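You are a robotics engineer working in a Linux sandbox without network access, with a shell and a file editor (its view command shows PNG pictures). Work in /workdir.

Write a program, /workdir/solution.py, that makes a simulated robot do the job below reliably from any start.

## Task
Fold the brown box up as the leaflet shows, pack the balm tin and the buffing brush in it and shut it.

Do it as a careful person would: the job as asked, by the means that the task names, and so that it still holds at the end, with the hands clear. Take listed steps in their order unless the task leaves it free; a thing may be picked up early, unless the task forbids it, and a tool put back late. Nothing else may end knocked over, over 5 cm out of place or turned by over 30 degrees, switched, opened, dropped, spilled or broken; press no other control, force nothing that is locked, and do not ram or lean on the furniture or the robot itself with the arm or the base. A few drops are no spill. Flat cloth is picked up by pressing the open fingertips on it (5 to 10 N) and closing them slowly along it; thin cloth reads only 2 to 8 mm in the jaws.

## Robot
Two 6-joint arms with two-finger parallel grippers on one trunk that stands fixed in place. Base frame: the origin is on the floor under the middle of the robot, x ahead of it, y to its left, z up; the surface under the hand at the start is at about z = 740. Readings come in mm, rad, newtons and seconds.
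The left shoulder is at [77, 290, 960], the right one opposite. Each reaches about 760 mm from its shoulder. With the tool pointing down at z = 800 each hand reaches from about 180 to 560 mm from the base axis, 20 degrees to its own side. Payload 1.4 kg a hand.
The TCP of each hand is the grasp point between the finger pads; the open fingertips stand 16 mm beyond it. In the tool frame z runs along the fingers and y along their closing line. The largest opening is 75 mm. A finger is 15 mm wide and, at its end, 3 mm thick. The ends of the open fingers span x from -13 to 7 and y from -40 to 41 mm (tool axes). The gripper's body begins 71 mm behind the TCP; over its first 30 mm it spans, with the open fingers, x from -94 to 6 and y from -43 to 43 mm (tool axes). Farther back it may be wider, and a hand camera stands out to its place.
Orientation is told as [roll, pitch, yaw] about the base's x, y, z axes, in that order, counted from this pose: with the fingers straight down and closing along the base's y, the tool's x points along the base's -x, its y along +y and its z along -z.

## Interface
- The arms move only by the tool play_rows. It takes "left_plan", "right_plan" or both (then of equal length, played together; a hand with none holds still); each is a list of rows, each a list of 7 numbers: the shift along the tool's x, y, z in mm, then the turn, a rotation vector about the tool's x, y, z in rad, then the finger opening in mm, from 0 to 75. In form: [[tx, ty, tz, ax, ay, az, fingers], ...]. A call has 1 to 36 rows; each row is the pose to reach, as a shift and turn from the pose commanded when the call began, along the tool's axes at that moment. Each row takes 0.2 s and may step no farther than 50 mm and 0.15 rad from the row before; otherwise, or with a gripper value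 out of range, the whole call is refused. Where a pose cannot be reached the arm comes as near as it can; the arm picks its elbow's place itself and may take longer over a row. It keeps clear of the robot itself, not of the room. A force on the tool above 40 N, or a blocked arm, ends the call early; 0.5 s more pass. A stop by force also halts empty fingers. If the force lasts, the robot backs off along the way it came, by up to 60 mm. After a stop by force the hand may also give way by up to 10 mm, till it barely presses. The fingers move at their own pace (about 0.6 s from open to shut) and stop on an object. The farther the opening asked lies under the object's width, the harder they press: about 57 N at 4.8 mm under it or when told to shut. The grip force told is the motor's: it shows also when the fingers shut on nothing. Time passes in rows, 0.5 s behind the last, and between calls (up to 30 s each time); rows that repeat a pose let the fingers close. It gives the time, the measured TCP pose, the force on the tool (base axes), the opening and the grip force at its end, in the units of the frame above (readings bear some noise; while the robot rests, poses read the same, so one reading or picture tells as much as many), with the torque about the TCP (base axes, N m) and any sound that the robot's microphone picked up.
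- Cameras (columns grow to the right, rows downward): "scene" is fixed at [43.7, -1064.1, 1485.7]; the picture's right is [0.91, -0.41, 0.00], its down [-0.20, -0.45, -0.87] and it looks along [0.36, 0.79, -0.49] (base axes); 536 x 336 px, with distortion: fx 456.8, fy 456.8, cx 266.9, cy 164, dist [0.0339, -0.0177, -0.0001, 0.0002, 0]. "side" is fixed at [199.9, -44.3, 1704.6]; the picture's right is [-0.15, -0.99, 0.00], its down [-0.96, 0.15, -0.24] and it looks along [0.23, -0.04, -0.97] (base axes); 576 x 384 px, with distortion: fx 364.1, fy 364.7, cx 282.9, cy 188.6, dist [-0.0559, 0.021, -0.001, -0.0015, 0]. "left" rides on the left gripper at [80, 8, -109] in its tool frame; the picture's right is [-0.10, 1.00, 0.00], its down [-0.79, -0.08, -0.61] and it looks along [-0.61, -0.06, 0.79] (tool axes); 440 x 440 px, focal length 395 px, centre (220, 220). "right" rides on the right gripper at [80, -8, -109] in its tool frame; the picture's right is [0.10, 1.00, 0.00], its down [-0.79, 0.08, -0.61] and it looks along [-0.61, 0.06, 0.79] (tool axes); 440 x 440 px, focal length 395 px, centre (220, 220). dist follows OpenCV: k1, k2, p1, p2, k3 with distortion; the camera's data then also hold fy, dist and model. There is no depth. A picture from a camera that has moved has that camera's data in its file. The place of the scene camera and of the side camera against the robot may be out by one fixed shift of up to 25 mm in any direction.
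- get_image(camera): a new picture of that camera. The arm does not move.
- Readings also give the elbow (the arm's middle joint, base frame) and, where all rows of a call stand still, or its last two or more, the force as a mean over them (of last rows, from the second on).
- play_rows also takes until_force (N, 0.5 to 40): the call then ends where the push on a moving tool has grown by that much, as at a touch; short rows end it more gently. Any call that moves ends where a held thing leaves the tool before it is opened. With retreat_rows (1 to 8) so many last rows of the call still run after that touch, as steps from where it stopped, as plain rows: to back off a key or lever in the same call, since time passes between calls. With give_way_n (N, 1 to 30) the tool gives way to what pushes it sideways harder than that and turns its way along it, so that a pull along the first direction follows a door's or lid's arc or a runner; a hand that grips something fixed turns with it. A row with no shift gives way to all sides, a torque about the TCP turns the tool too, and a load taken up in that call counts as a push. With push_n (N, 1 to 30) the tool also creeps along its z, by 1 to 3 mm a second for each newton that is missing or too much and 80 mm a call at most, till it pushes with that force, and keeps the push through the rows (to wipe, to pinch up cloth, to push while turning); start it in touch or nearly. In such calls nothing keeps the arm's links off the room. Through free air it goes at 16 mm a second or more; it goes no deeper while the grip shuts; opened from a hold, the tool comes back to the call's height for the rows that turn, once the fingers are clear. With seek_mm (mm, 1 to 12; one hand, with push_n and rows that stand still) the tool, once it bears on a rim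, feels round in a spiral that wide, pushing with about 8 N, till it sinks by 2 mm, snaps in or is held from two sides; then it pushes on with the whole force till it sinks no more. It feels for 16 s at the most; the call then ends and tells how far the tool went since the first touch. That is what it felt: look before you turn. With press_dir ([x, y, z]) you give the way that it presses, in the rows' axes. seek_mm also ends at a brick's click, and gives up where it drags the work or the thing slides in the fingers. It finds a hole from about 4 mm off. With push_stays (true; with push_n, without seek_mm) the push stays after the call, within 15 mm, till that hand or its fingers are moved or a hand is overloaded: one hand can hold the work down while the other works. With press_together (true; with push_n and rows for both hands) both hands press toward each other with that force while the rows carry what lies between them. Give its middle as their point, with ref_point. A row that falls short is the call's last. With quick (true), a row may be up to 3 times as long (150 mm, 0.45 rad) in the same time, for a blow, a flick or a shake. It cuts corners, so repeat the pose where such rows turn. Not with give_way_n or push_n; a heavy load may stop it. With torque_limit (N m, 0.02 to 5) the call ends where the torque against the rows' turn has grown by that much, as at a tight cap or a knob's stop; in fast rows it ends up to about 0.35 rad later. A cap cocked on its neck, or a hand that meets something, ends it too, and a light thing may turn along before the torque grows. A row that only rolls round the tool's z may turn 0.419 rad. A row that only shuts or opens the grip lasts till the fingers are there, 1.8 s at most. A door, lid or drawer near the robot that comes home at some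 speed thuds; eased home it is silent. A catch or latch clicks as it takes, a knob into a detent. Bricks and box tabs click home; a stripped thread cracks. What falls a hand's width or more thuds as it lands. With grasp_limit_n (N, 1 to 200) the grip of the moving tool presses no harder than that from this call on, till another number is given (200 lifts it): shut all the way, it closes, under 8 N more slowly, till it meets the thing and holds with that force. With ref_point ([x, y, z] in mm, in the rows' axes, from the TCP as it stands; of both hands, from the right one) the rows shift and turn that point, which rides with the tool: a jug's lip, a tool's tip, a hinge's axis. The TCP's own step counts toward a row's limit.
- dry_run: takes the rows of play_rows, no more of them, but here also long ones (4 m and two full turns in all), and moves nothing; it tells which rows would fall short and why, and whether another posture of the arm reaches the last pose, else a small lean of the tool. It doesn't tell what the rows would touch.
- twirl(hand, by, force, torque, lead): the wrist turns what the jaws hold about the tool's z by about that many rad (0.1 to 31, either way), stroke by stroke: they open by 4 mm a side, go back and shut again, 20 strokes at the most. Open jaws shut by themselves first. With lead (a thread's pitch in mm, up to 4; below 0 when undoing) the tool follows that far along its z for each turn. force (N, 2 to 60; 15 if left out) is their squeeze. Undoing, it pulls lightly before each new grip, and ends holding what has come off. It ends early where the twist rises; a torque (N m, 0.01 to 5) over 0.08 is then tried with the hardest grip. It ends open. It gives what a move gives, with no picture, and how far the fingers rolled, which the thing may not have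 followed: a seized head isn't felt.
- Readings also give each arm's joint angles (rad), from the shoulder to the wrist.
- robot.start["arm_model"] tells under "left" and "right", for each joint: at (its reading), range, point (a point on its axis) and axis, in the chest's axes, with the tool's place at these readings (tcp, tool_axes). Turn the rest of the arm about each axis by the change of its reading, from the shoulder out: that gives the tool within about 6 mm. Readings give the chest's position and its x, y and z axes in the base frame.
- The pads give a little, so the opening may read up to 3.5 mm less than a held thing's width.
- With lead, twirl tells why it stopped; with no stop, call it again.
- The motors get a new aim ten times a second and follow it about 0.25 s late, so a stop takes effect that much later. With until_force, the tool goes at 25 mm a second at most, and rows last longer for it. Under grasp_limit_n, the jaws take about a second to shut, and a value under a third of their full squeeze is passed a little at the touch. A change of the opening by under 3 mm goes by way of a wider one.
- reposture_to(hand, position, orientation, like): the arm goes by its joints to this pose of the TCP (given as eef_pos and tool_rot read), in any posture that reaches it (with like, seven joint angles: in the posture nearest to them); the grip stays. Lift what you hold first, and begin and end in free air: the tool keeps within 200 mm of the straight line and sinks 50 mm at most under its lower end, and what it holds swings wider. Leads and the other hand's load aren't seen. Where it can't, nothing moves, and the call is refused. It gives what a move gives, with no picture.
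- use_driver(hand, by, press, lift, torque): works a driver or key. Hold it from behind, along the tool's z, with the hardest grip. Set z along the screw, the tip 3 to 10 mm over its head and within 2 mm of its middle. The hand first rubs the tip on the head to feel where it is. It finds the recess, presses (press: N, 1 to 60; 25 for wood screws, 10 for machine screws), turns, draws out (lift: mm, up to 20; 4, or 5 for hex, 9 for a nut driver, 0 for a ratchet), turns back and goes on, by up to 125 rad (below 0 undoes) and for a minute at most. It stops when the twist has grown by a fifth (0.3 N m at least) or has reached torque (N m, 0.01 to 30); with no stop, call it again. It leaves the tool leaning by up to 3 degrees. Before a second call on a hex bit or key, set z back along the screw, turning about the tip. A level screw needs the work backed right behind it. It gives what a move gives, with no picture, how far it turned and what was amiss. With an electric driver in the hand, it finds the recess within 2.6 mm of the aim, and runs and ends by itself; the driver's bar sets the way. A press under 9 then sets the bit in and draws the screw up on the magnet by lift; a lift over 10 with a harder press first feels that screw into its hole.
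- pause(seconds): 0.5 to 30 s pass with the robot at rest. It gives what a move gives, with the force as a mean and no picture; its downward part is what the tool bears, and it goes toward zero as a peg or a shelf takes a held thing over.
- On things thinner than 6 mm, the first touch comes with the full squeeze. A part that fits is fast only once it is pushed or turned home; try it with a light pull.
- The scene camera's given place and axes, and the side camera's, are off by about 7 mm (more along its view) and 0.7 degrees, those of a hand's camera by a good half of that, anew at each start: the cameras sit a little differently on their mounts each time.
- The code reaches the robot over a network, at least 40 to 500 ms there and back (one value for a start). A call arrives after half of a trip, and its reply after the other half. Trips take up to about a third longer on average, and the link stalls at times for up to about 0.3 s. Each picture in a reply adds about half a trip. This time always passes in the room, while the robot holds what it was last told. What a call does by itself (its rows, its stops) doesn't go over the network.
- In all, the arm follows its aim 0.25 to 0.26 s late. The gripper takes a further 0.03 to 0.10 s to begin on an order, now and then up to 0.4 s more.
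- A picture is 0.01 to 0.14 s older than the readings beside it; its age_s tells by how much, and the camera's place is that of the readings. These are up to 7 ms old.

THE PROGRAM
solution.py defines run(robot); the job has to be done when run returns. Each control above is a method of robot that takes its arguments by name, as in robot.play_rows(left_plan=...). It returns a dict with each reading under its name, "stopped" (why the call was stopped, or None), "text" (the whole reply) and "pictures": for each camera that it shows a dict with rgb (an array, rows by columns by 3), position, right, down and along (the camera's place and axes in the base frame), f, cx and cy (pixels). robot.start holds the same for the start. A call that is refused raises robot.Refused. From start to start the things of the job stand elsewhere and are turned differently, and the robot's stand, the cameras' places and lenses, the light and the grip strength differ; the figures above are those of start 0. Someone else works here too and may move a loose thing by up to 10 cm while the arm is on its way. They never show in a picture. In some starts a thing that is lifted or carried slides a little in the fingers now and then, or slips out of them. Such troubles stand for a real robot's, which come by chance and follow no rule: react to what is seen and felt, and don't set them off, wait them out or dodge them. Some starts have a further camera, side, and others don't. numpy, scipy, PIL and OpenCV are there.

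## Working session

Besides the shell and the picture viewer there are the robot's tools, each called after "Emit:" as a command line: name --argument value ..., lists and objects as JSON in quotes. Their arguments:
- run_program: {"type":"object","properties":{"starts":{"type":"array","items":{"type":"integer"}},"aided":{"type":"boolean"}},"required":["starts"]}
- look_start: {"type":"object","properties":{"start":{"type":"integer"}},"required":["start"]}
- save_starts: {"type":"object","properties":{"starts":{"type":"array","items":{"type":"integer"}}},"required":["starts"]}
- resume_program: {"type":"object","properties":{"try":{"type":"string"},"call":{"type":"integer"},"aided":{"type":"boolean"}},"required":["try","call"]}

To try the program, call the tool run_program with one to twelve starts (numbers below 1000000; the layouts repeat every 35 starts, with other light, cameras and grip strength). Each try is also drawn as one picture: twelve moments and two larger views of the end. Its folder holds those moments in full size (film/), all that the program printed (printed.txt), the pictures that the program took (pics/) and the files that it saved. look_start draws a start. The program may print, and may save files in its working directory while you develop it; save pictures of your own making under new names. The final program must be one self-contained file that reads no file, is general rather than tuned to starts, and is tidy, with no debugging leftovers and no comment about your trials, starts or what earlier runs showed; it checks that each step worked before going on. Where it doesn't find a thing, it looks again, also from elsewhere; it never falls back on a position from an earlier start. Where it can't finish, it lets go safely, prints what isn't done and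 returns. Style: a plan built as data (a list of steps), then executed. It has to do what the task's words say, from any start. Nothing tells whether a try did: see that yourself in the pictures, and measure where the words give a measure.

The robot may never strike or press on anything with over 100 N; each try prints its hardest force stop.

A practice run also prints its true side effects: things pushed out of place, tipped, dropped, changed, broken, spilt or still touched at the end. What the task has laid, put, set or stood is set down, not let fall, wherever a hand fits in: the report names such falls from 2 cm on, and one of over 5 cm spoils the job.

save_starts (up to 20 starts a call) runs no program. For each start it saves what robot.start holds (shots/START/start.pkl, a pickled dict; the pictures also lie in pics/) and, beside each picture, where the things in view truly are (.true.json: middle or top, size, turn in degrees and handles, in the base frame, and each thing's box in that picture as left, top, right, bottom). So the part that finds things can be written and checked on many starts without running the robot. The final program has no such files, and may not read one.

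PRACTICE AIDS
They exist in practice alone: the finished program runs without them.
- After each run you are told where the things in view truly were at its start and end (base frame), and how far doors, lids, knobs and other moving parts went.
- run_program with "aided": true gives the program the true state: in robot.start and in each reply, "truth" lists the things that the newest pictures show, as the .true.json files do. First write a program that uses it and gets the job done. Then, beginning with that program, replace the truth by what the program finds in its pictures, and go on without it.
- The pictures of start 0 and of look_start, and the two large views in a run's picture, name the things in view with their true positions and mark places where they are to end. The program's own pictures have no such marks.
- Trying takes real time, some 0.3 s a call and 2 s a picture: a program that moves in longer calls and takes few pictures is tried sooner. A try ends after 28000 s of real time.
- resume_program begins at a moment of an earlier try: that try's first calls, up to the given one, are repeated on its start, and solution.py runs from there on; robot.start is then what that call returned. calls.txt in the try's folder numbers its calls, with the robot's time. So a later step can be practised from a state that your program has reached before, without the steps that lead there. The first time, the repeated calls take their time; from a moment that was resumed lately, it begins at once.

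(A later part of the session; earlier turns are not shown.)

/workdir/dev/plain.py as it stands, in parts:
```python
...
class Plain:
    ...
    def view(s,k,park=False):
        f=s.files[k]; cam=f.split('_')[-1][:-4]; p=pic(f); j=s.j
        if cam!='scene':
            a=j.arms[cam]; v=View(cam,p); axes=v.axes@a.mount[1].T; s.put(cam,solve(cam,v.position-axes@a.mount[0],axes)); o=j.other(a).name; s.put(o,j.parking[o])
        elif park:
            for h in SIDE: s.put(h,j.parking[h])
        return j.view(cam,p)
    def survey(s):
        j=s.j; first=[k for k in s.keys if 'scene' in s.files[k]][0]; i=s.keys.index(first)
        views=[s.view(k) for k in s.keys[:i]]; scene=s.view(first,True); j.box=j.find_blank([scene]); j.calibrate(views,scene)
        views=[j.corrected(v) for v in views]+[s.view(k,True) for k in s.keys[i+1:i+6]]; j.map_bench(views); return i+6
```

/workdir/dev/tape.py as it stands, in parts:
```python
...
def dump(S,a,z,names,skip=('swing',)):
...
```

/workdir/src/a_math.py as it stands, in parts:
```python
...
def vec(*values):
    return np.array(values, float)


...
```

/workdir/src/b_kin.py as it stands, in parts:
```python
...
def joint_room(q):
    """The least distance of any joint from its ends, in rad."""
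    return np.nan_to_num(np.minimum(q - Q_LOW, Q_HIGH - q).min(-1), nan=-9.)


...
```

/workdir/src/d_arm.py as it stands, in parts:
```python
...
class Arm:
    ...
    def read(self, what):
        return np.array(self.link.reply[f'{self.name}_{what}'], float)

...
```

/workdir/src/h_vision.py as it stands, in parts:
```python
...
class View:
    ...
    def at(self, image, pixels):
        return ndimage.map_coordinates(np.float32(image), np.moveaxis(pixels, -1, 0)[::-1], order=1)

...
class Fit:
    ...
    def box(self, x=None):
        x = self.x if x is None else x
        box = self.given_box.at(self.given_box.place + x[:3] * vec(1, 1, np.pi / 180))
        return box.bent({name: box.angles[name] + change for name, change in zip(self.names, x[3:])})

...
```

```bash
cd /workdir; cat src/b_kin.py; cat dev/plain.py
```

```text
# ---------------------------------------------------------------- the arms' shape

SIDE = {'left': 1., 'right': -1.}
Q_LOW = vec(-2.583, -1.535, 0.45, -1.535, 0.035, -2.059)
Q_HIGH = vec(3.019, 2.059, 3.054, 1.535, 3.106, 2.059)
FLANGE_TO_TOOL = np.array([[0, 0, 1.], [0, 1, 0], [-1, 0, 0]])
WRIST_TO_TCP = vec(166.3, 0, -44)
UPPER_ARM, FOREARM, WRIST = vec(0, 0, 264), vec(245, 0, 60), vec(74, 0, 0)
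TIP = vec(1, 0, 16)                              # between the fingers' ends, in tool axes
STIFFNESS = vec(300, 330, 220, 28, 17, 10)       # N m / rad, as the motors read it
FLEX = vec(0, .5, 1, 5, 5, 0) / 1000             # rad / N m, which the motors don't read
SLAB_FRONT, SLAB_TOP = 170., 886.                # the plate that the arms stand on
ARM_BALLS = 15                                   # how many of an arm's balls lie before the hand's


def shoulder(hand):
    return vec(60, 300 * SIDE[hand], 960)


def chain(hand, q):
    """TCP, tool axes, and a point on each joint with its axis, for joint angles [..., 6]."""
    s = SIDE[hand]
    r1 = about(2, -s * q[..., 0])
    r2 = r1 @ about(1, q[..., 1])
    r3 = r2 @ about(1, q[..., 2] - np.pi / 2)
    r4 = r3 @ about(1, q[..., 3])
    r5 = r4 @ about(2, s * (q[..., 4] - np.pi / 2))
    r6 = r5 @ about(0, -s * q[..., 5])
    p2 = shoulder(hand) + 20 * r1[..., 0]
    p3 = p2 + r2 @ UPPER_ARM
    p4 = p3 + r3 @ FOREARM
    p5 = p4 + r4 @ WRIST
    points = np.stack([shoulder(hand) + 0 * p2, p2, p3, p4, p5, p5], -2)
    axes = np.stack([-s * r1[..., 2], r1[..., 1], r1[..., 1], r1[..., 1], s * r4[..., 2], -s * r5[..., 0]], -2)
    return p5 + r6 @ WRIST_TO_TCP, r6 @ FLANGE_TO_TOOL, points, axes


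def elbow_angles(out, up):
    """Joints 2 and 3 that bring joint 4 so far out and up; NaN beyond the reach."""
    l1, l2 = norm(UPPER_ARM), norm(FOREARM)
    c = (out ** 2 + up ** 2 - l1 ** 2 - l2 ** 2) / (2 * l1 * l2)
    bend = np.arccos(np.where(np.abs(c) <= 1, c, np.nan))
    return (np.arctan2(out, up) - np.arctan2(l2 * np.sin(bend), l1 + l2 * c),
            bend + np.arctan2(FOREARM[2], FOREARM[0]))


def solve(hand, tcp, axes):
    """Joint angles for TCP poses [..., 3], [..., 3, 3]."""
    s = SIDE[hand]
    flange = axes @ FLANGE_TO_TOOL.T
    w = tcp - flange @ WRIST_TO_TCP - shoulder(hand)
    heading = np.arctan2(w[..., 1], w[..., 0])
    m = about(2, -heading) @ flange
    swing = np.arcsin(np.clip(m[..., 1, 0], -1, 1))
    dip = np.arctan2(-m[..., 2, 0], m[..., 0, 0])
    roll = np.arctan2(-m[..., 1, 2], m[..., 1, 1])
    q2, q3 = elbow_angles(np.hypot(w[..., 0], w[..., 1]) - 20 - WRIST[0] * np.cos(dip),
                          w[..., 2] + WRIST[0] * np.sin(dip))
    return np.stack([-s * heading, q2, q3, dip - q2 - q3 + np.pi / 2, np.pi / 2 + s * swing, -s * roll], -1)


def solve_tip(hand, tip, axes):
    return solve(hand, tip - axes @ TIP, axes)


def joint_room(q):
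    """The least distance of any joint from its ends, in rad."""
    return np.nan_to_num(np.minimum(q - Q_LOW, Q_HIGH - q).min(-1), nan=-9.)


def raised(q, up, out):
    """The posture with the wrist carried up and out, and its own joints unchanged."""
    p = about(1, q[1]) @ (UPPER_ARM + about(1, q[2] - np.pi / 2) @ FOREARM)
    return np.r_[q[0], elbow_angles(p[0] + out, p[2] + up), q[3:]]


def pressing_aim(hand, q):
    """The direction in which soft joints have to be sent, so that the fingers press straight down."""
    tcp, axes, points, joint_axes = chain(hand, q)
    levers = np.cross(joint_axes, (tcp + axes @ TIP)[..., None, :] - points)
    aim = -((levers[..., 2] / STIFFNESS)[..., None] * levers).sum(-2)
    return aim / norm(aim)[..., None]


def gravity_torque(hand, q):
    tcp, axes, points, joint_axes = chain(hand, q)
    links = [(1.5, points[1:3].mean(0)), (1., points[2:4].mean(0)), (.45, points[3:5].mean(0)),
             (.4, points[4]), (.8, tcp + axes @ vec(-35, 0, -95))]
    torque = np.zeros(6)
    for last, (mass, centre) in enumerate(links, 2):
        torque[:last] += (joint_axes * np.cross(centre - points, -9.81e-3 * mass * UP)).sum(1)[:last]
    return torque


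@functools.lru_cache(maxsize=None)
def tool_balls(hand, gap):
    """Balls (x, y, z, radius) in tool axes that fill the hand; the fingers' ends come last."""
    y = 8 * SIDE[hand]
    rods = [((-44, 0, -170), (-44, 0, -95), 30, 4), ((85, y, -116), (85, y, -116), 22, 1),
            ((20, y, -118), (50, y, -118), 8, 2)]
    for x0, x1, out, z, radius, count in ((-88, -6, 30 - gap / 2, -72, 17, 4), (-92, -6, 14, -56, 14, 4),
                                          (-52, -3, 8, -32, 9, 4), (-22, 0, 3, -10, 6, 3), (1, 1, 1, 11, 4, 1)):
        for s in (-1, 1):
            rods.append(((x0, s * (gap / 2 + out), z), (x1, s * (gap / 2 + out), z), radius, count))
    return np.vstack([np.c_[np.linspace(a, b, count), np.full(count, radius)] for a, b, radius, count in rods])


def arm_balls(hand, q, gap=75.):
    """Centres [..., n, 3] and radii of balls that fill an arm and its hand, and the joints' points."""
    tcp, axes, points, joint_axes = chain(hand, q)
    j2, elbow, j4, j5 = (points[..., k, :] for k in (1, 2, 3, 4))
    motor = SIDE[hand] * joint_axes[..., 4, :]
    arm = [j2 + (elbow - j2) * t for t in np.linspace(.25, 1, 5)]
    arm += [elbow + (j4 - elbow) * t for t in np.linspace(.1, 1, 6)]
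    arm += [(j4 + j5) / 2, j5, j5 + 50 * motor, j5 + 75 * motor]
    tool = tool_balls(hand, gap)
    centres = np.concatenate([np.stack(arm, -2), tcp[..., None, :] + tool[:, :3] @ np.swapaxes(axes, -1, -2)], -2)
    return centres, np.r_[[43] * 5, [35] * 8, 38, 38, tool[:, 3]], points


def body_room(centres, radii, points):
    """Clearance in mm between an arm's hand and the robot's own plate, base and upper arm."""
    slab = np.hypot(np.maximum(centres[..., 0] - SLAB_FRONT, 0), np.maximum(centres[..., 2] - SLAB_TOP, 0)) - radii
    base, hand, size = points[..., 0, :], centres[..., ARM_BALLS - 4:, :], radii[ARM_BALLS - 4:]
    return np.minimum.reduce([slab.min(-1),
                              (to_segment(hand, base - 160 * UP, base) - size).min(-1) - 76,
                              (to_segment(hand, points[..., 1, :], points[..., 2, :]) - size).min(-1) - 56])


def mutual_room(a, a_radii, b, b_radii):
    """Clearance in mm between two sets of balls."""
    squared = (a * a).sum(-1)[..., None] + (b * b).sum(-1)[..., None, :] - 2 * a @ np.swapaxes(b, -1, -2)
    return (np.sqrt(np.maximum(squared, 0)) - a_radii[:, None] - b_radii).min((-1, -2))


# A calibration holds: joint offsets (mrad), the camera's shift (mm) and turn (mrad) on the hand,
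# the joints' sag under gravity (mrad / N m), and the shift (mm) and turn (mrad) of the arm's foot.
CAL_MEAN = np.r_[[0] * 12, 0, .3, .2, 5, 3.5, 0, 0, 0, 0, 0, -12, 0]
CAL_SPREAD = np.r_[10, 15, 10, 45, 25, 35, 4, 4, 6, 5, 5, 5, .1, .5, 1, 2, 3, .1, 4, 4, 4, 5, 10, 2]
JOINT_PLAY = vec(0, .7, 0, 2.2, 2.3, 1.5)        # mrad, taken up by the arm's weight


def true_angles(hand, cal, q):
    torque = gravity_torque(hand, q)
    return q + (cal[:6] + cal[12:18] * torque + JOINT_PLAY * np.tanh(torque / .1)) / 1000


def true_foot(hand, cal):
    """The arm's shoulder and lean. The readings are true at a hand that points down, whatever joint 4's offset."""
    return shoulder(hand) + cal[18:21] + .235 * cal[3] * EX, turn(cal[21:24] / 1000)


def true_pose(hand, cal, q):
    """Where the TCP truly is when the motors read q."""
    (tcp, axes), (foot, lean) = chain(hand, true_angles(hand, cal, q))[:2], true_foot(hand, cal)
    return foot + lean @ (tcp - shoulder(hand)), lean @ axes


def rough_readings(hand, cal, tip, axes):
    """What the motors read, but for the sag, when the fingers truly are at these poses."""
    foot, lean = true_foot(hand, cal)
    return solve_tip(hand, shoulder(hand) + (tip - foot) @ lean, lean.T @ axes) - cal[:6] / 1000


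"""replays the survey of a plain (harness-less) try from its pictures"""
import sys; sys.argv=['x']
exec(open('/workdir/dev/sim.py').read().split("if __name__")[0])
import builtins,json,os; P=builtins.print
from PIL import Image
def pic(path):
    d=json.load(open(path[:-4]+'.json')); d['rgb']=np.array(Image.open(path).convert('RGB')); return d
class Plain:
    def __init__(s,run):
        n=int(run.split('start')[1]); s.f=Fake(n); s.f.packing=False; s.j=S(s.f); s.j.t0=0
        s.files={int(os.path.basename(f).split('_')[0]):f for f in glob.glob(f'/workdir/runs/{run}/pics/*.png') if '/000_' not in f}; s.keys=sorted(s.files)
    def put(s,h,q):
        tcp,axes=chain(h,q)[:2]; r=s.j.link.reply
        r[h+'_joint angles']=np.insert(q,2,0); r[h+'_eef_pos']=tcp; r[h+'_tool_rot']=Rotation.from_matrix(axes@HAND_DOWN.T).as_euler('xyz')
    def view(s,k,park=False):
        f=s.files[k]; cam=f.split('_')[-1][:-4]; p=pic(f); j=s.j
        if cam!='scene':
            a=j.arms[cam]; v=View(cam,p); axes=v.axes@a.mount[1].T; s.put(cam,solve(cam,v.position-axes@a.mount[0],axes)); o=j.other(a).name; s.put(o,j.parking[o])
        elif park:
            for h in SIDE: s.put(h,j.parking[h])
        return j.view(cam,p)
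    def survey(s):
        j=s.j; first=[k for k in s.keys if 'scene' in s.files[k]][0]; i=s.keys.index(first)
        views=[s.view(k) for k in s.keys[:i]]; scene=s.view(first,True); j.box=j.find_blank([scene]); j.calibrate(views,scene)
        views=[j.corrected(v) for v in views]+[s.view(k,True) for k in s.keys[i+1:i+6]]; j.map_bench(views); return i+6
```

```bash
cd /workdir; cat src/i2_look.py; sed -n 1,130p src/j_steps.py; ls runs/096_start197 runs/096_start197/pics | head -120 | tr '\n' ' '
```

```text
# ---------------------------------------------------------------- looking

SURVEY_VIEWS = 10


def spread_out(postures, start, count):
    """So many postures that differ as much as possible, in the order of a short round."""
    weights = vec(1.5, 1.5, 1.5, 1, 1.3, .6)
    picked = []
    for _ in range(min(count, len(postures))):
        picked.append(postures[np.argmax(norm((postures[:, None] - (picked or [start])) * weights).min(1))])
    order = [start]
    while picked:
        order.append(picked.pop(np.argmin(abs(np.array(picked) - order[-1]).max(1))))
    return order[1:]


class Watcher(Workplace):
    """Finds the things with the scene camera and the cameras on the hands."""

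    def __init__(self, robot):
        super().__init__(robot)
        self.scene_twist = np.zeros(6)
        self.hand_views = {}
        for name, arm in self.arms.items():
            view = View(name, robot.start['pictures'].get(name) or self.link.picture(name)).posed(*arm.mount)
            view.hide(tool_balls(name, 75)[:, :3], tool_balls(name, 75)[:, 3])
            self.hand_views[name] = view

    def view(self, camera, picture=None):
        view = View(camera, picture or self.link.picture(camera))
        if camera in self.arms:
            view.q = self.arms[camera].posture_behind(view.position, view.axes)
            view = self.corrected(view)
        elif self.scene_twist is None:
            view.seen[:] = 0
        else:
            view = view.nudged(self.scene_twist)
        for arm in self.arms.values():
            centres, radii = arm.balls()
            view.hide(centres, radii + (0 if camera == arm.name else 10))
        return view.weigh(self.bench if self.mapped else None, self.loose_items())

    def corrected(self, view):
        """A hand camera's view with the pose that the calibration gives it."""
        arm = self.arms[view.camera]
        return view.posed(*arm.true_camera(view.q, arm.cal))

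    def expected_views(self, arm, postures):
        return [self.hand_views[arm.name].posed(*arm.true_camera(q, arm.cal)) for q in postures]

    def outlooks(self, arm, targets, count=2500):
        """Postures, clear of everything, in which the hand's camera looks down at one of the target points."""
        lean, azimuth, roll, distance = self.dice.uniform([0, 0, 0, 270], [.9, 2 * np.pi, 2 * np.pi, 380], (count, 4)).T
        axes = about(2, azimuth) @ about(1, lean) @ about(2, roll) @ HAND_DOWN
        sight = axes @ arm.mount[1] @ unit(vec(0, -.25, 1))
        q = solve(arm.name, self.dice.choice(targets, count) - sight * distance[:, None] - axes @ arm.mount[0], axes)
        q = q[(joint_room(q) > .12) & (q[:, 0] < 1.3) & (q[:, 2] > .8) & (sight[:, 2] < -.65)]
        return q[(self.clearances(arm, 75, self.other(arm).q)(q)[0] > vec(45, 15, 45)).all(1)]

    def view_from(self, arm, postures):
        """The view from the first of the postures that the hand can get to, in a list; empty if there is none."""
        for q in postures[:4]:
            if self.free_path(arm, q, 75., self.other(arm).q):
                try:
                    self.go(arm, q)
                    return [self.view(arm.name)]
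                except Trouble as trouble:
                    print(f'On the way to an outlook, {trouble}.')
        return []

    def overview(self, arm, cells, count):
        """Views from one hand that together show as many of these points as they can."""
        self.park(self.other(arm))
        postures, views = self.outlooks(arm, cells)[:80], []
        expected = self.expected_views(arm, postures)
        shown = np.array([view.at(view.seen, view.project(cells)) * view.scale(cells).clip(0, .8) for view in expected])
        for _ in range(count * bool(expected)):
            order = np.argsort(-shown.sum(1))
            views += self.view_from(arm, postures[order])
            shown = np.maximum(shown - shown[order[0]], 0)
        return views

    def search_around(self):
        """Views of the whole reach from both hands, and then from the scene camera with the arms out of its way."""
        cells = grid(np.arange(200, 720, 30.), np.arange(-600, 601, 30.), [TABLE]).reshape(-1, 3)
        views = [view for arm in self.arms.values()
                 for view in self.overview(arm, cells[SIDE[arm.name] * cells[:, 1] > -150], 2)]
        for arm in self.arms.values():
            self.park(arm)
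        return views + [self.view('scene')]

    def keep_before(self, point):
        """Until the bench is mapped, the hands stay this side of a point."""
        beyond = (CELLS[..., 0] > point[0]) | (CELLS @ unit(point) > norm(point))
        self.bench = Room(np.ones(beyond.shape, bool), ~beyond, beyond)

    def find_blank(self, views):
        for _ in range(3):
            blank = Box((0, 0, 0))
            fits = [Fit(views, best_place(views, box, 20, 8, 10)[0], (30, 30, 10), {},
                        [(10, 10 if view.camera == 'scene' else 40) for view in views]).run((20, 12, 8, 5, 3))
                    for box in likely_places(views, blank, 4)]
            fit = max(fits, key=Fit.merit, default=None)
            if fit and fit.merit() > 70 and fit.convincing(.2):
                return fit.box()
            views = self.search_around()
        raise Trouble('the flat box is nowhere to be seen')

    def survey(self):
        """Finds the blank, calibrates the cameras and the arms on it, maps the bench and finds the items."""
        self.keep_before(vec(520, 1))
        self.box = self.find_blank([self.view('scene', self.first_picture)])
        for _ in range(4):
            self.keep_before(self.box.place[:2] + 80 * unit(self.box.place[:2]))
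            first, views = self.box, []
            for arm in self.arms.values():
                self.park(self.other(arm))
                for q in spread_out(self.outlooks(arm, self.box.to_world(self.box.cloud())), arm.q, SURVEY_VIEWS):
                    views += self.view_from(arm, [q])
            self.park(arm)
            scene = self.view('scene')
            self.box = self.find_blank([scene])
            if norm((self.box.place - first.place)[:2]) < 5 and abs(wrap(self.box.place[2] - first.place[2])) < .03:
                break
        self.calibrate(views, scene)
        views = [self.corrected(view) for view in views] + self.search_around()
        self.map_bench(views)

    def calibrate(self, views, scene):
        sightings = [Sighting(view, best_place([view], self.box, 60, 8, 10)[0], (14, 9, 5, 3)) for view in views]
        box = calibrate(self.arms, sightings, self.box)
        sightings = [Sighting(self.corrected(view), box, (9, 6, 4, 2)) for view in views]
        box = calibrate(self.arms, sightings, box)
        fingers = [finger for arm in self.arms.values() for finger in find_fingers(arm, views)]
        self.box = calibrate(self.arms, sightings, box, fingers)
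        fit = Fit([scene], self.box, [1e-3] * 3, {}, [(14, 12)]).run((35, 25, 14, 8, 4, 3))
        self.scene_twist = fit.twist(0)[:6] if fit.convincing(.15) and fit.merit() > 70 else None

    def map_bench(self, views):
        things = [self.box.to_world(self.box.cloud())]
        self.bench = map_room(views, things)
        self.find_items(views)
        self.bench = map_room(views, things + [item.to_world(item.cloud()) for item in self.loose_items()])
        self.mapped = True

    # ------------------------------------------------------------ keeping track

    def find_items(self, views):
        """Follows the loose items, and looks for those that are lost. An item that is hidden is left where it was."""
        for item in self.items.values():
            if not item.packed:
                place, match = find_item(views, item, self.box, self.bench, item.place)
                if match > (.5 if item.tumbled else .62):
                    item.place = place
                elif item.place is not None and any(bare_bench(view, item, .5) > .8 for view in views):
                    item.lose(item.place)

    def search_near(self, point):
        """Views of the table around a point, from the nearer hand and from the scene camera."""
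        cells = grid(*(middle + np.arange(-120, 121, 30.) for middle in point), [TABLE]).reshape(-1, 3)
        arm = min(self.arms.values(), key=lambda arm: norm(shoulder(arm.name)[:2] - point))
        return self.overview(arm, cells, 2) + [self.view('scene')]

    def find_lost_items(self):
        for item in self.items.values():
            if item.place is None and item.lost_at is not None:
                self.find_items(self.search_near(item.lost_at))
            for _ in range(3):
                if item.place is None:
                    self.find_items(self.search_around())
            if item.place is None:
                raise Trouble(f'the {item.name} is nowhere to be seen')

    def vantages(self, arm, watched):
        """Postures for looking at the box; first those that show its place and the watched creases best."""
        postures = self.outlooks(arm, self.box.to_world(self.box.cloud()))[:40]
        room, doubts = self.room(), []
        for view in self.expected_views(arm, postures):
            fit = Fit([view], self.box, (10, 10, 5), dict.fromkeys(watched, 10.), [(1, 3)]).expect(room)
            doubts.append(np.log(fit.doubts()[:fit.own] + .3) @ np.r_[1, 1, 1, [2] * len(watched)])
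        return postures[np.argsort(doubts + .3 * abs(postures - arm.q).max(1))]

    @staticmethod
    def fitted(views, box, watched, scanned):
        """The fit of a box that lies about as given. The scanned creases may be at any angle."""
        spreads = [(1.5, 1.5) if view.camera == 'scene' else (1, 3) for view in views]
        box = Fit(views, box, (15, 15, 8), {}, spreads).run((12, 8, 5), watched).box()
        box = scan_creases(views, box, scanned, 150.)
        angles = {name: 10. if name in (*watched, *scanned) else 1.5 for name in CREASES}
        return Fit(views, box, (4, 4, 2), angles, spreads).run((8, 5, 2.5))

    def locate(self, views, watched=(), everywhere=False):
        """The best fit of the box in the views: where it was, or else wherever it has got to."""
        fits = [self.fitted(views, self.box, watched, watched)]
        if not fits[0].convincing(.06):
            boxes = [best_place(views, self.box.bent(angles), 30, 8, 10)[0] for angles in self.guesses]
            boxes = sorted(boxes, key=lambda box: -covered(views, box))[:4]
            boxes.append(best_place(views, self.box, 120, 32, 15)[0])
            if everywhere:
                boxes += [best_place(views, box, 20, 8, 10)[0] for box in likely_places(views, self.box, 3)]
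            fits += [self.fitted(views, box, watched, OUTER_CREASES if everywhere else watched)
                     for box in boxes + [self.box] * everywhere]
        return max(fits, key=lambda fit: fit.merit() + 8 * (fit is fits[0]))

    def look(self, watched=()):
        """Sees where the box and the items are now, and how far the watched creases are bent."""
        arms = sorted(self.arms.values(), key=lambda arm: (arm.name in self.parked,
                                                           norm(shoulder(arm.name) - self.box.origin)))
        views = []
        for attempt, arm in enumerate([arms[0], *arms]):
            self.park(self.other(arm))
            views = views[:-1] + self.view_from(arm, self.vantages(arm, watched)) + [self.view('scene')]
            fit = self.locate(views, watched, attempt > 0)
            if fit.convincing(.15):
                break
        else:
            if not fit.convincing(.4):
                raise Trouble('the box cannot be made out any more')
        self.set_box(fit.box().relaxed())
        self.guesses = ()
        self.find_items(views)

    def glance_at_box(self, arm):
        """With the hand just before the box: sees that the box is still there, and just where."""
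        views = [self.view(arm.name), self.view('scene')]
        fit = self.locate(views)
        if fit.convincing(.25):
            shift = norm((fit.box().to_world(self.box.cloud()) - self.box.to_world(self.box.cloud()))).max()
            self.set_box(self.box.at(fit.box().place))
            if shift > 14:
                raise Trouble('the box has moved')
        return views

    def glance(self, arm):
        """Sees that the items have not come into the way, either."""
        views = self.glance_at_box(arm)
        before = {item: item.origin for item in self.loose_items()}
        self.find_items(views)
        if any(item.place is None or norm(item.origin - origin) > 20 for item, origin in before.items()):
            raise Trouble('an item has moved')

    def glance_at(self, arm, item):
        """With the hand over an item: sees that the item is still there and, if enough of it shows, just where."""
        view = self.view(arm.name)
        place, match = find_item([view], item, self.box, self.bench, item.place, 40)
        grazing = unit(view.position - item.origin)[2] < .6
        if match > .6 and not (grazing and item.tumbled):
            item.place = vec(*place[:2], item.place[2] + (not item.round) * wrap(2 * (place[2] - item.place[2])) / 2)
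        elif match < .3 or norm((place - item.place)[:2]) > 15 and bare_bench(view, item, .8) > .15:
            item.lose(item.place)
            raise Trouble(f'the {item.name} is not where it was')


# ---------------------------------------------------------------- the steps

LIFTED = 17.        # degrees: from here on a finger fits under a panel
EARS_SPLAY = -13.   # degrees: the blank bends the ears outwards when their side is folded far over
STIFF_REACH = 420.  # nearer to its shoulder an arm is so stiff that fingers jam which shut while they press hard
SETTING_TIME = 8.   # seconds that a crease needs to take its set
BASE_SPOTS = ((0, 0), (50, 35), (-50, 35), (50, -30), (-50, -30), (0, 45))
LID_SPOTS = ((0, 180), (55, 220), (-55, 220))


def holding_moves(job, arm, spots, boxes):
    """Moves that hold the card down on one of the spots, clear of the box in all these shapes."""
    moves = [Move(way, [way, way.moved(HOVER * UP)], tilt * .003, [way.tip])
             for way, tilt in pressing_ways(spots, CARD)]
    return clear_moves(arm.name, moves, np.vstack([job.cloud(box) for box in boxes]), 4.)


class Step:
    """A step tells whether it is done, lists the ways in which the hands can do it, and runs one of them."""

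    title, watched = '', ()
    picky = .1      # a choice must be worth this much, or the box is moved first
    tries = 9

    def teams(self, job):
        """After a failure, chance gets a say in which way is tried next."""
        teams = []
        for arm in job.arms.values():
            moves, *duties = self.moves(job, arm)
            for move in moves + [aid for aids, _ in sum(duties, []) for aid in aids]:
                move.cost += job.dice.uniform(0, .3 * job.failures)
            teams.append(Team(arm, job.other(arm), moves, *duties))
        return teams

    def preparation(self, job):
        """An action that may help where the hands can't do the step as things lie."""
        return None

    def outcomes(self, job):
        """Shapes that the box may have sprung into, far from the one that it is taken to have."""
        return ()


class Lift(Step):
    picky = .3
    tries = 14

    def __init__(self, name, least=LIFTED):
        self.name, self.least = name, least
        self.title, self.watched = f'lift the {name} off the table', tuple(creases(name, 0))

    def done(self, job):
        return job.box.bend(self.name) >= self.least + min(4 * job.misses[self.name], 8)

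    def moves(self, job, arm):
        moves = []
        for pitch, flip, along in itertools.product(PITCHES[:5], FLIPS, (0, 20, -20)):
            pinch = Pinch(self.name, pitch, flip, along)
            start, end = pinch.start(0), pinch.rolled(25, pinch.top)
            keys = [start.moved(35 * UP), start, end.moved(gap=60), end.moved(40 * UP, 75)]
            moves.append(Move(pinch, keys, abs(pitch) * .018 + abs(along) * .002,
                              [start.tip + side * 38 * pinch.out for side in (-1, 1)], against=pinch.out))
        return clear_moves(arm.name, moves, job.cloud(without=[self.name]), 0.),

    def run(self, job, arm, pinch):
        begun_at = max(job.box.bend(self.name), 0.)
        start = pinch.start(begun_at)
        job.approach(arm, start.moved(35 * UP))
        stiff = norm((arm.now().tip - shoulder(arm.name))[:2]) < STIFF_REACH
        arm.land(start.on(job.box), HOLD_FORCE - 5 * stiff)
        plumb = pressing_aim(arm.name, arm.q) @ job.box.axes @ pinch.out > JAM
        arm.grip(0, 2, grasp_limit_n=12, **arm.downward(HOLD_FORCE - max(5 * stiff, 2 * plumb), plumb))
        if stiff:
            arm.grip(0, 5, **arm.downward(HOLD_FORCE - 2 * plumb, plumb))
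        c, s = cos_sin(begun_at)
        anchor = arm.gap - pinch.length * c - 1.5 * s
        if anchor < 7:
            raise Trouble(f'the finger missed the edge of the {self.name}')
        slack = start.tip - pinch.way(anchor, arm.gap, -2.6, 0).tip
        job.follow(arm, [pinch.rolled(anchor, angle, begun_at).moved(slack, force=-10 * UP - 2 * pinch.out)
                         for angle in np.arange(begun_at + 2.5, pinch.top + 1, 2.5)],
                   grasp_limit_n=18 if begun_at < 8 else 12, **arm.downward(HOLD_FORCE + 2 * (not plumb), plumb))
        if arm.gap > pinch.length - 3:
            job.link.wait(SETTING_TIME / 2)
        arm.grip(min(arm.gap + 20, 75.), grasp_limit_n=200)
        arm.rise(40)
        job.box = job.box.bent(creases(self.name, max(22, begun_at + 6)))


class Fold(Step):
    """Bends a panel well past upright, so that it springs back to about upright."""

    def __init__(self, name, top, least):
        self.name, self.top, self.least = name, top, least
        self.ears = [ear for ear, panel in PANELS.items() if panel.parent == name and 'ear' in ear]
        self.title, self.watched = f'fold the {name}', (name, *self.ears)

    def done(self, job):
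        return job.box.bend(self.name) >= self.least

    @staticmethod
    def keys(box, grip, top):
        return (grip.open_ways(box)[::2] + [grip.way(box, a) for a in np.linspace(grip.lowest(box), top, 4)[1:]]
                + [grip.way(box, rest_after(top), 30., 40)])

    def moves(self, job, arm):
        """Each grip bends as far over as what stands on the other side lets it."""
        panel, cloud, moves = PANELS[self.name], job.cloud(without=[self.name]), []
        grips = edge_grips(job.box, self.name, PITCHES, (0, 18, -18))
        for less in (0, 3, 6):
            moves += clear_moves(arm.name, [
                Move((grip, self.top - less), self.keys(job.box, grip, self.top - less), grip.cost + .03 * less,
                     [panel.hinge, panel.hinge - 80 * panel.outward]) for grip in grips], cloud)
            grips = [grip for grip in grips if all(move.how[0] is not grip for move in moves)]
        return moves,

    def run(self, job, arm, how, holding=None):
        grip, top = how
        if holding:
            job.approach_holding(arm, grip.open_ways(job.box)[0], holding)
        else:
            job.approach(arm, grip.open_ways(job.box)[0])
        job.close_in(arm, grip)
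        job.bend(arm, grip, top)
        job.link.wait(SETTING_TIME)
        job.bend(arm, grip, rest_after(top))
        job.let_go(arm, grip)
        job.box = job.box.bent({ear: EARS_SPLAY for ear in self.ears if job.box.bend(ear) < 20})
        if holding:
            job.other(arm).rise(HOVER)
runs/096_start197: calls.txt film film.png pics printed.txt solution.py  runs/096_start197/pics: 000_left.json 000_left.png 000_right.json 000_right.png 000_scene.json 000_scene.png 000_side.json 000_side.png 004_left.json 004_left.png 006_left.json 006_left.png 009_left.json 009_left.png 011_left.json 011_left.png 014_left.json 014_left.png 016_left.json 016_left.png 019_left.json 019_left.png 021_left.json 021_left.png 024_left.json 024_left.png 026_left.json 026_left.png 031_right.json 031_right.png 033_right.json 033_right.png 035_right.json 035_right.png 038_right.json 038_right.png 040_right.json 040_right.png 042_right.json 042_right.png 046_right.json 046_right.png 048_right.json 048_right.png 051_right.json 051_right.png 053_right.json 053_right.png 056_scene.json 056_scene.png 059_left.json 059_left.png 061_left.json 061_left.png 065_right.json 065_right.png 068_right.json 068_right.png 071_scene.json 071_scene.png 074_right.json 074_right.png 075_scene.json 075_scene.png 088_right.json 088_right.png 089_scene.json 089_scene.png 091_right.json 091_right.png 092_scene.json 092_scene.png 107_right.json 107_right.png 108_scene.json 108_scene.png 110_right.json 110_right.png 111_scene.json 111_scene.png 125_right.json 125_right.png 126_scene.json 126_scene.png 128_right.json 128_right.png 129_scene.json 129_scene.png 144_right.json 144_right.png 145_scene.json 145_scene.png 147_right.json 147_right.png 148_scene.json 148_scene.png 161_right.json 161_right.png 162_scene.json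 162_scene.png 166_left.json 166_left.png 167_scene.json 167_scene.png 173_left.json 173_left.png 174_scene.json 174_scene.png 176_left.json 176_left.png 177_scene.json 
```

```bash
cd /workdir; export OMP_NUM_THREADS=1 OPENBLAS_NUM_THREADS=1; cat > /tmp/p197.py <<'E'
exec(open('/workdir/dev/plain.py').read())
R=Plain('096_start197'); i=R.survey(); j=R.j
np.set_printoptions(precision=2,suppress=True,linewidth=200)
for a in j.arms.values(): P(a.name, a.cal)
P(j.box.place)
for k in R.keys:
    if 'left' in R.files[k]:
        v=R.view(k); P(k, v.q, joint_room(v.q))
import pickle
j.box=j.box.at(vec(335,-189,np.radians(-157+0)))
pickle.dump(({a.name:a.cal for a in j.arms.values()},),open('/tmp/cal197.pkl','wb'))
E
time python3 /tmp/p197.py; sed -n 150,186p runs/096_start197/calls.txt | tr '\n' ';'; sed -n 130,393p src/j_steps.py
```

```text
left [  0.57  11.97  13.53  78.69  -6.32  48.1   -6.23  -0.61   4.84  -0.16  -5.12 -10.12   0.     0.2    0.32   5.71   3.22  -0.     1.     1.69   1.23   4.21 -10.14  -0.02]
right [  4.18   5.77   7.95  23.39  22.06  11.27  -0.51   2.69   0.33   0.46  -5.92   3.81   0.     0.11   0.21   7.03   5.32  -0.    -1.    -1.69  -0.64  -1.55 -13.73   0.16]
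[ 343.82 -165.41    3.54]
4 [1.18 0.56 1.34 1.25 1.83 0.4 ] 0.2810285104284693
6 [ 0.52  0.61  1.12  1.42  1.37 -0.32] 0.11663694494846966
9 [ 1.07  0.57  1.71  0.3   1.52 -1.56] 0.499129850576046
11 [ 1.03  0.85  1.06  1.09  1.21 -1.66] 0.40335475444056845
14 [ 1.23  0.78  1.08  1.25  2.12 -1.92] 0.14248191221687634
16 [ 1.   -0.28  2.53  0.22  1.47 -1.65] 0.4091440619645752
19 [1.13 0.35 1.88 0.31 1.63 1.17] 0.8841255843620064
21 [0.71 0.67 1.4  0.91 0.87 1.51] 0.5522168981593731
24 [1.1  0.89 0.78 1.45 1.55 1.82] 0.08454272151829789
26 [0.3  0.19 2.16 0.89 0.72 1.37] 0.6474248859542162
59 [0.71 0.13 1.87 1.18 1.93 1.41] 0.3518967100963999
61 [0.89 0.09 1.79 1.24 1.48 0.82] 0.2918864317202867
166 [ 0.67  1.16  0.93  0.5   0.83 -0.17] 0.48314640155557415
173 [ 0.63 -0.12  2.4   0.22  1.27 -1.71] 0.3464869934549255
176 [ 0.64  1.14  0.91  0.51  0.84 -0.25] 0.4622608935050155
182 [ 0.61  0.37  1.54  0.91  1.36 -1.09] 0.6267760029624171
185 [ 0.79  0.72  1.12  1.25  1.54 -1.13] 0.2853021683938921
194 [ 0.62  1.21  0.82  0.56  0.83 -0.19] 0.3732415920129852
200 [ 0.82  0.41  1.67  0.43  1.48 -1.23] 0.8245194057758858
203 [ 0.89  0.14  1.88  0.69  1.69 -1.05] 0.8476989633490749
232 [ 0.52  1.36  0.7   0.57  0.49 -0.05] 0.2507309743247618
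236 [ 0.7   0.79  1.04  0.99  1.33 -1.62] 0.4344949860487455
239 [ 0.83  0.12  2.31  0.04  1.46 -1.48] 0.5798636951490135
244 [ 0.61  0.36  1.67  0.96  1.22 -1.75] 0.30582927054908504
247 [ 0.75  0.72  1.19  0.82  1.2  -1.79] 0.2650680987639453
250 [ 0.74  0.74  1.33  0.51  1.22 -1.71] 0.35064213835688185
255 [ 0.97  0.61  1.5   0.65  1.55 -1.22] 0.8340364195484544
260 [ 0.77  0.48  1.41  1.12  1.38 -1.2 ] 0.4187504865053866
263 [ 0.67  0.85  0.93  1.14  1.22 -1.58] 0.39810551190267396
266 [ 0.6   0.3   1.71  0.88  1.28 -1.3 ] 0.6509368744295692
269 [ 0.41  0.44  1.55  0.99  1.12 -1.88] 0.18249892633281073
272 [ 0.96  0.63  1.36  0.92  1.67 -0.91] 0.6192877391892754
275 [ 0.82  0.74  0.92  1.29  1.44 -1.23] 0.24854674202356208
278 [ 0.71  0.62  1.18  1.09  1.36 -1.44] 0.4459255233958854
281 [ 0.81  0.29  1.67  0.72  1.53 -1.56] 0.49844150033853163
150 333.3 s get_image;151 335.7 s play_rows;152 337.3 s play_rows;153 338.6 s play_rows;154 341.6 s play_rows;155 341.8 s get_image;156 342.2 s get_image;157 345.1 s play_rows;158 345.3 s get_image;159 345.7 s get_image;160 357.5 s play_rows;161 362.6 s play_rows;162 362.8 s get_image;163 363.2 s get_image;164 381.7 s play_rows;165 389.1 s play_rows;166 389.3 s get_image;167 389.7 s get_image;168 392.2 s play_rows;169 393.8 s play_rows;170 395.1 s play_rows;171 398.4 s play_rows;172 398.6 s get_image;173 399.0 s get_image;174 401.9 s play_rows;175 402.1 s get_image;176 402.5 s get_image;177 414.6 s play_rows;178 419.1 s play_rows;179 419.4 s get_image;180 419.8 s get_image;181 437.8 s play_rows;182 438.1 s get_image;183 440.1 s play_rows;184 441.4 s play_rows;185 442.6 s play_rows;186 444.2 s play_rows;            job.other(arm).rise(HOVER)


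class FoldEar(Fold):
    def moves(self, job, arm):
        moves = []
        for pitch, flip in itertools.product((0, 14, -14), FLIPS):
            grip = EarGrip(job.box, self.name, pitch, flip)
            moves.append(Move((grip, self.top), self.keys(job.box, grip, self.top), abs(pitch) * .015))
        spots = BASE_SPOTS + LID_SPOTS + ((0, 95), (45, -100), (-45, -100))
        return moves, [(holding_moves(job, job.other(arm), spots, [job.box]), slice(None))]


class RollOver(Step):
    """One hand rolls the wall over and keeps it shut; the other holds the base, and then presses the tabs home."""

    title, watched = 'roll the front wall over', ('front wall', 'wall top', 'inner wall')
    picky = -.1
    ROLLED, SPRUNG, LOW = (dict(zip(('front wall', 'wall top', 'inner wall'), angles))
                           for angles in ((89, 85, 95), (52, 40, 68), (30, 15, 30)))

    def done(self, job):
        return job.link.clicks > 0 and job.box.bend('front wall') > LOCKED and job.box.bend('inner wall') > 155

    def outcomes(self, job):
        return (self.ROLLED, self.SPRUNG, self.LOW) if job.link.clicks < 2 else ()

    def moves(self, job, arm):
        shapes = [job.box, job.box.bent({'front wall': 88, 'wall top': 60, 'inner wall': 40})]
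        moves, presses = [], []
        for pitch, flip, along in itertools.product(PITCHES[:5], FLIPS, (0, 25, -25, 50, -50)):
            ways = roll_over_ways(job.box, pitch, flip, along)
            keys = [ways[0].moved(35 * UP), *ways[:-2:2], ways[-1], ways[-1].moved(60 * UP)]
            moves.append(Move(ways, keys, abs(pitch) * .008 + abs(along) * .002, [(0, -95)]))
        for tilt, flip, end, pitch in itertools.product((0, 12, -12), FLIPS, FLIPS, (0, 14, 28, 40)):
            way = on_front_wall(tilt, flip, 70 * end, pitch * end, 0.)
            presses.append(Move(way, [way, way.moved(30 * UP)], abs(tilt) * .01 + pitch * .004))
        return (clear_moves(arm.name, moves, job.cloud(without=['front wall', *FRONT_EARS]), 0.),
                [(holding_moves(job, job.other(arm), BASE_SPOTS, shapes), slice(-1)), (presses, slice(-2, None))])

    def run(self, job, arm, ways, holding, pressing):
        helper = job.other(arm)
        start, goal = (helper.posture(way.on(job.box)) for way in (holding.moved(HOVER * UP), pressing.moved(30 * UP)))
        if not job.free_path(helper, goal, 0., arm.posture(ways[-1].on(job.box)), start=start):
            raise Trouble('the hands would be in each other\'s way')
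        job.approach_holding(arm, ways[0].moved(35 * UP), holding)
        job.follow(arm, [ways[0].moved(10 * UP)], step=10)
        arm.settle()
        arm.track([ways[0].on(job.box)] * 2, 5)
        job.follow(arm, blended(ways[:-7]), step=6)
        arm.track([way.on(job.box) for way in ways[-8:-1]], 6, 8)
        if arm.now().tip[2] > TABLE + 30:
            raise Trouble('the fingers did not get down beside the wall')
        job.follow(arm, blended(ways[-2:]))
        arm.grip(0, 2)
        if arm.gap > 12 or arm.now().tip[2] > TABLE + 21:
            raise Trouble('the inner wall did not go down')
        arm.settle()
        arm.follow([arm.now().moved(gap=0., force=-6 * UP)] * 2, grasp_limit_n=12)
        shift = (arm.now().seen_from(job.box).tip[1] - DOUBLE_WALL) * job.box.axes[:, 1]
        job.box = job.box.bent(self.ROLLED).at(job.box.place + shift)
        helper.rise(HOVER)
        job.travel(helper, pressing.moved(30 * UP).on(job.box))
        ClickTabs.press(job, helper, pressing)
        for gap in (12.5, 0., 16., 0., 12.5):       # to and fro, till the tabs find their slots
            if job.link.clicks < 2:
                arm.grip(gap, 4, grasp_limit_n=20)
        arm.grip(40, grasp_limit_n=200)
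        arm.rise(60)
        helper.rise(50)
        if not job.link.clicks:
            job.box = job.box.bent(self.SPRUNG)


class ClickTabs(Step):
    title, watched = 'press the tabs home', RollOver.watched

    def done(self, job):
        return job.link.clicks >= 2

    def outcomes(self, job):
        return RollOver().outcomes(job)

    def moves(self, job, arm):
        moves = []
        for tilt, flip, along in itertools.product((0, 12, -12, 25, -25), FLIPS, (0, 8, -8)):
            way = on_front_wall(tilt, flip, along)
            moves.append(Move(way, [way.moved(35 * UP), way], abs(tilt) * .012 + abs(along) * .01,
                              [(-60, -70), (60, -70)]))
        return moves,

    def run(self, job, arm, way):
        job.approach(arm, way.moved(35 * UP))
        self.press(job, arm, way)
        arm.rise(50)

    @staticmethod
    def press(job, arm, way):
        arm.land(way.on(job.box), 20)
        if job.link.clicks < 2:
            arm.grip(way.gap, 8, **arm.downward(30))


class RaiseLid(Step):
    """Creases the back wall by lifting the lid at a wing; a finger then fits under the lid."""

    title, watched = 'raise the lid and the back wall', ('back wall', 'lid')
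    TOP = 70.

    def done(self, job):
        return job.box.bend('back wall') >= 22

    def shapes(self, box):
        return [box.bent({'back wall': angle, 'lid': box.bend('lid')})
                for angle in np.linspace(box.bend('back wall'), self.TOP, 13)]

    def moves(self, job, arm):
        shapes, moves = self.shapes(job.box), []
        for name, pitch, flip in itertools.product(WINGS, PITCHES, FLIPS):
            grip = Grip(job.box, name, pitch, flip)
            if clear_moves(arm.name, [Move(grip, grip.open_ways(job.box))], job.cloud(without=[name])):
                keys = grip.open_ways(job.box)[::2] + [grip.way(box) for box in shapes[4::4]]
                moves.append(Move(grip, keys + [grip.way(shapes[7], gap=30., off=40)], 0., [(80, 200), (-80, 200)]))
        return moves, [(holding_moves(job, job.other(arm), BASE_SPOTS, shapes[::6]), slice(None))]

    def run(self, job, arm, grip, holding):
        job.approach_holding(arm, grip.open_ways(job.box)[0], holding)
        job.close_in(arm, grip)
        shapes = self.shapes(job.box)
        job.follow(arm, [grip.way(box) for box in shapes], step=12)
        job.link.wait(SETTING_TIME)
        rest = [box for box in shapes if box.bend('back wall') >= rest_after(self.TOP) - 4]
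        job.follow(arm, [grip.way(box) for box in rest[::-1]], step=12)
        job.box = rest[0]
        job.let_go(arm, grip)
        job.other(arm).rise(HOVER)


class Pack(Step):
    def __init__(self, name):
        self.name, self.title = name, f'pack the {name}'

    def done(self, job):
        return job.items[self.name].packed

    def preparation(self, job):
        """The box makes way for an item that lies against it; an item that lies far off is fetched."""
        item = job.items[self.name]
        apart = cKDTree(job.box.cloud()[:, :2]).query(job.box.to_own(item.to_world(item.outline()))[:, :2])[0].min()
        return apart < 30 and not job.box.holds(item) and job.sliding([[Shut()]], True) or job.fetching(item)

    @staticmethod
    def spots(job, item):
        """Places for the item in the box, with the room that it has there."""
        if item.round:
            places = grid([-36, 36], [-20, -6, 8], np.radians(np.arange(0, 360, 30))).reshape(-1, 3)
        else:
            places = np.array([(x, y, np.radians(yaw + half)) for half in (0, 180) for x, y, yaw in (
                (44, 5, 90), (-44, 5, 90), (38, 5, 75), (-38, 5, 75), (38, 5, 105), (-38, 5, 105), (0, 36, 0))])
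        cloud = job.cloud()
        others = cKDTree(cloud[cloud[:, 2] > 3 * CARD, :2])
        rooms = others.query(on_places(places, np.vstack([item.outline(), item.outline() / 2]))[..., :2])[0].min(1)
        return [(place, room) for place, room in zip(places, rooms) if room > 4.5]

    def moves(self, job, arm):
        item, moves = job.items[self.name], []
        spots = self.spots(job, item)
        for grasp, tilt in grasps(item):
            score = job.picking(arm, item, grasp)[0]
            for place, room in spots if score > 0 else ():
                down = grasp.on(item.at(place)).moved((CARD - TABLE) * UP, item.size[1] + 14)
                moves.append(Move((grasp, place), [down.moved(CARRY_HEIGHT * UP), down],
                                  tilt * .005 + max(15 - room, 0) * .02, limit=score))
        return clear_moves(arm.name, moves, job.cloud(), 3.),

    def run(self, job, arm, how):
        item, (grasp, spot) = job.items[self.name], how
        job.pick_up(arm, item, grasp)
        job.carry_to(job.box.place_of(spot))
        job.glance_at_box(arm)
        job.set_down(job.box.place_of(spot), CARD)
        item.packed = True


class Shut(Step):
    """One hand holds the front wall down while the other brings the lid over; it then tucks the flap in."""

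    title, watched = 'shut the lid', ('back wall', 'lid', 'flap')
    HELD, SHUT = {'back wall': 90, 'lid': LID_HELD}, {'back wall': 88, 'lid': 93, 'flap': 87}

    def done(self, job):
        lid = job.box.bend('back wall') + job.box.bend('lid')
        return lid > 175 and job.box.bend('flap') > 70

    def outcomes(self, job):
        return [{'back wall': back, 'lid': lid, 'flap': 75} for back in (45, 65, 85) for lid in (20, 42, 64, 84)]

    def moves(self, job, arm):
        moves = []
        for pitch, flip, along, tilt in itertools.product(PITCHES[:5], FLIPS, (0, 25, -25), (32, 42)):
            ways = lid_raising_ways(job.box, across_box(pitch, flip, -tilt), along)
            moves.append(Move(ways, [ways[0].moved(50 * UP), ways[1], ways[3], ways[6], ways[-1]],
                              abs(pitch) * .008 + abs(along) * .004 + (tilt - 32) * .01, [(80, 180), (-80, 180)]))
        holds, tucks = [], []
        for tilt, (pitch, gap) in itertools.product((30, 40), ((0, 75.), (14, 0.), (-14, 0.), (28, 0.), (-28, 0.))):
            way = on_front_wall(tilt, 1, 0, pitch, gap)
            holds.append(Move(way, [way, way.back(HOVER)], bool(pitch) * .1 + abs(pitch) * .005))
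        for pitch, flip, along in itertools.product(PITCHES[:5], FLIPS, (0, 15, -15)):
            ways = tucking_ways(job.box, pitch, flip, along)
            tucks.append(Move(ways, [ways[0], ways[2], ways[5], ways[-1]], abs(pitch) * .008 + abs(along) * .004))
        return (clear_moves(arm.name, moves, job.cloud(without=['back wall'])),
                [(holds, slice(None)), (tucks, slice(-1, None))])

    def run(self, job, arm, ways, holding, tuck):
        helper = job.other(arm)
        job.bring_both(arm, ways[0].moved(50 * UP), holding.back(HOVER))
        job.glance(helper)
        helper.land(holding.on(job.box), 14)
        job.follow(arm, ways[:1], step=12)
        arm.settle()
        job.follow(arm, blended(ways), step=8)
        arm.track([ways[-1].on(job.box)] * 2, 4)
        job.box = job.box.bent(self.HELD)
        blocked = arm.now().seen_from(job.box).tip[1] > ways[-1].tip[1] + 7
        helper.unload()
        job.follow(helper, [holding.moved(12 * UP), holding.back(HOVER).moved(-20 * EY)], step=10)
        helper.settle()
        if not blocked and any(self.tuck_in(job, helper, tuck) for _ in range(3)):
            job.link.wait(3 * SETTING_TIME)
            job.box = job.box.bent(self.SHUT)
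        arm.unload()
        job.follow(arm, [ways[-1].moved(15 * EY), ways[-1].moved(vec(0, 30, 70))], step=10)
        arm.settle()
        if job.box.bend('lid') == LID_HELD:
            raise Trouble('a wing does not go in' if blocked else 'the flap does not go in')

    @staticmethod
    def tuck_in(job, arm, ways):
        """Tells whether the lid has come down on the walls; if so, the hand stays on it."""
        job.approach(arm, ways[0])
        job.follow(arm, ways[1:2], step=10)
        arm.settle()
        arm.track([way.on(job.box) for way in ways[1:-2]], 5, 14)
        job.follow(arm, blended(ways[-3:]), step=4)
        arm.grip(ways[-1].gap, 10, **arm.downward(10))
        if arm.now().tip[2] < TABLE + ways[-1].tip[2] + 6:
            return True
        arm.rise(110)
        return False


# The leaflet's order. Each stage holds chains of steps; the chains of one stage may be done in any order.
PLAN = [
    ('the sides are folded up', [[Lift(name), Fold(name, 150, 80)] for name in SIDES]),
    ('the ears are folded in',
     [[FoldEar(f'{side} front ear', 148, 72)] for side in ('right', 'left')]
     + [[FoldEar(f'{side} back ear', 160, 84)] for side in ('right', 'left')]),
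    ('the front wall is rolled over', [[Lift('inner wall', 14), RollOver(), ClickTabs()]]),
    ('the lid\'s wings are folded up', [[Lift(name), Fold(name, 156, 84)] for name in WINGS]),
    ('the lid\'s flap is folded up', [[Lift('flap'), Fold('flap', 115, 58), RaiseLid()]]),
    ('the tin and the brush are packed', [[Pack('tin'), Pack('brush')]]),
    ('the lid is shut', [[Shut()]])]


real	0m22.415s
user	0m21.475s
sys	0m0.916s
```

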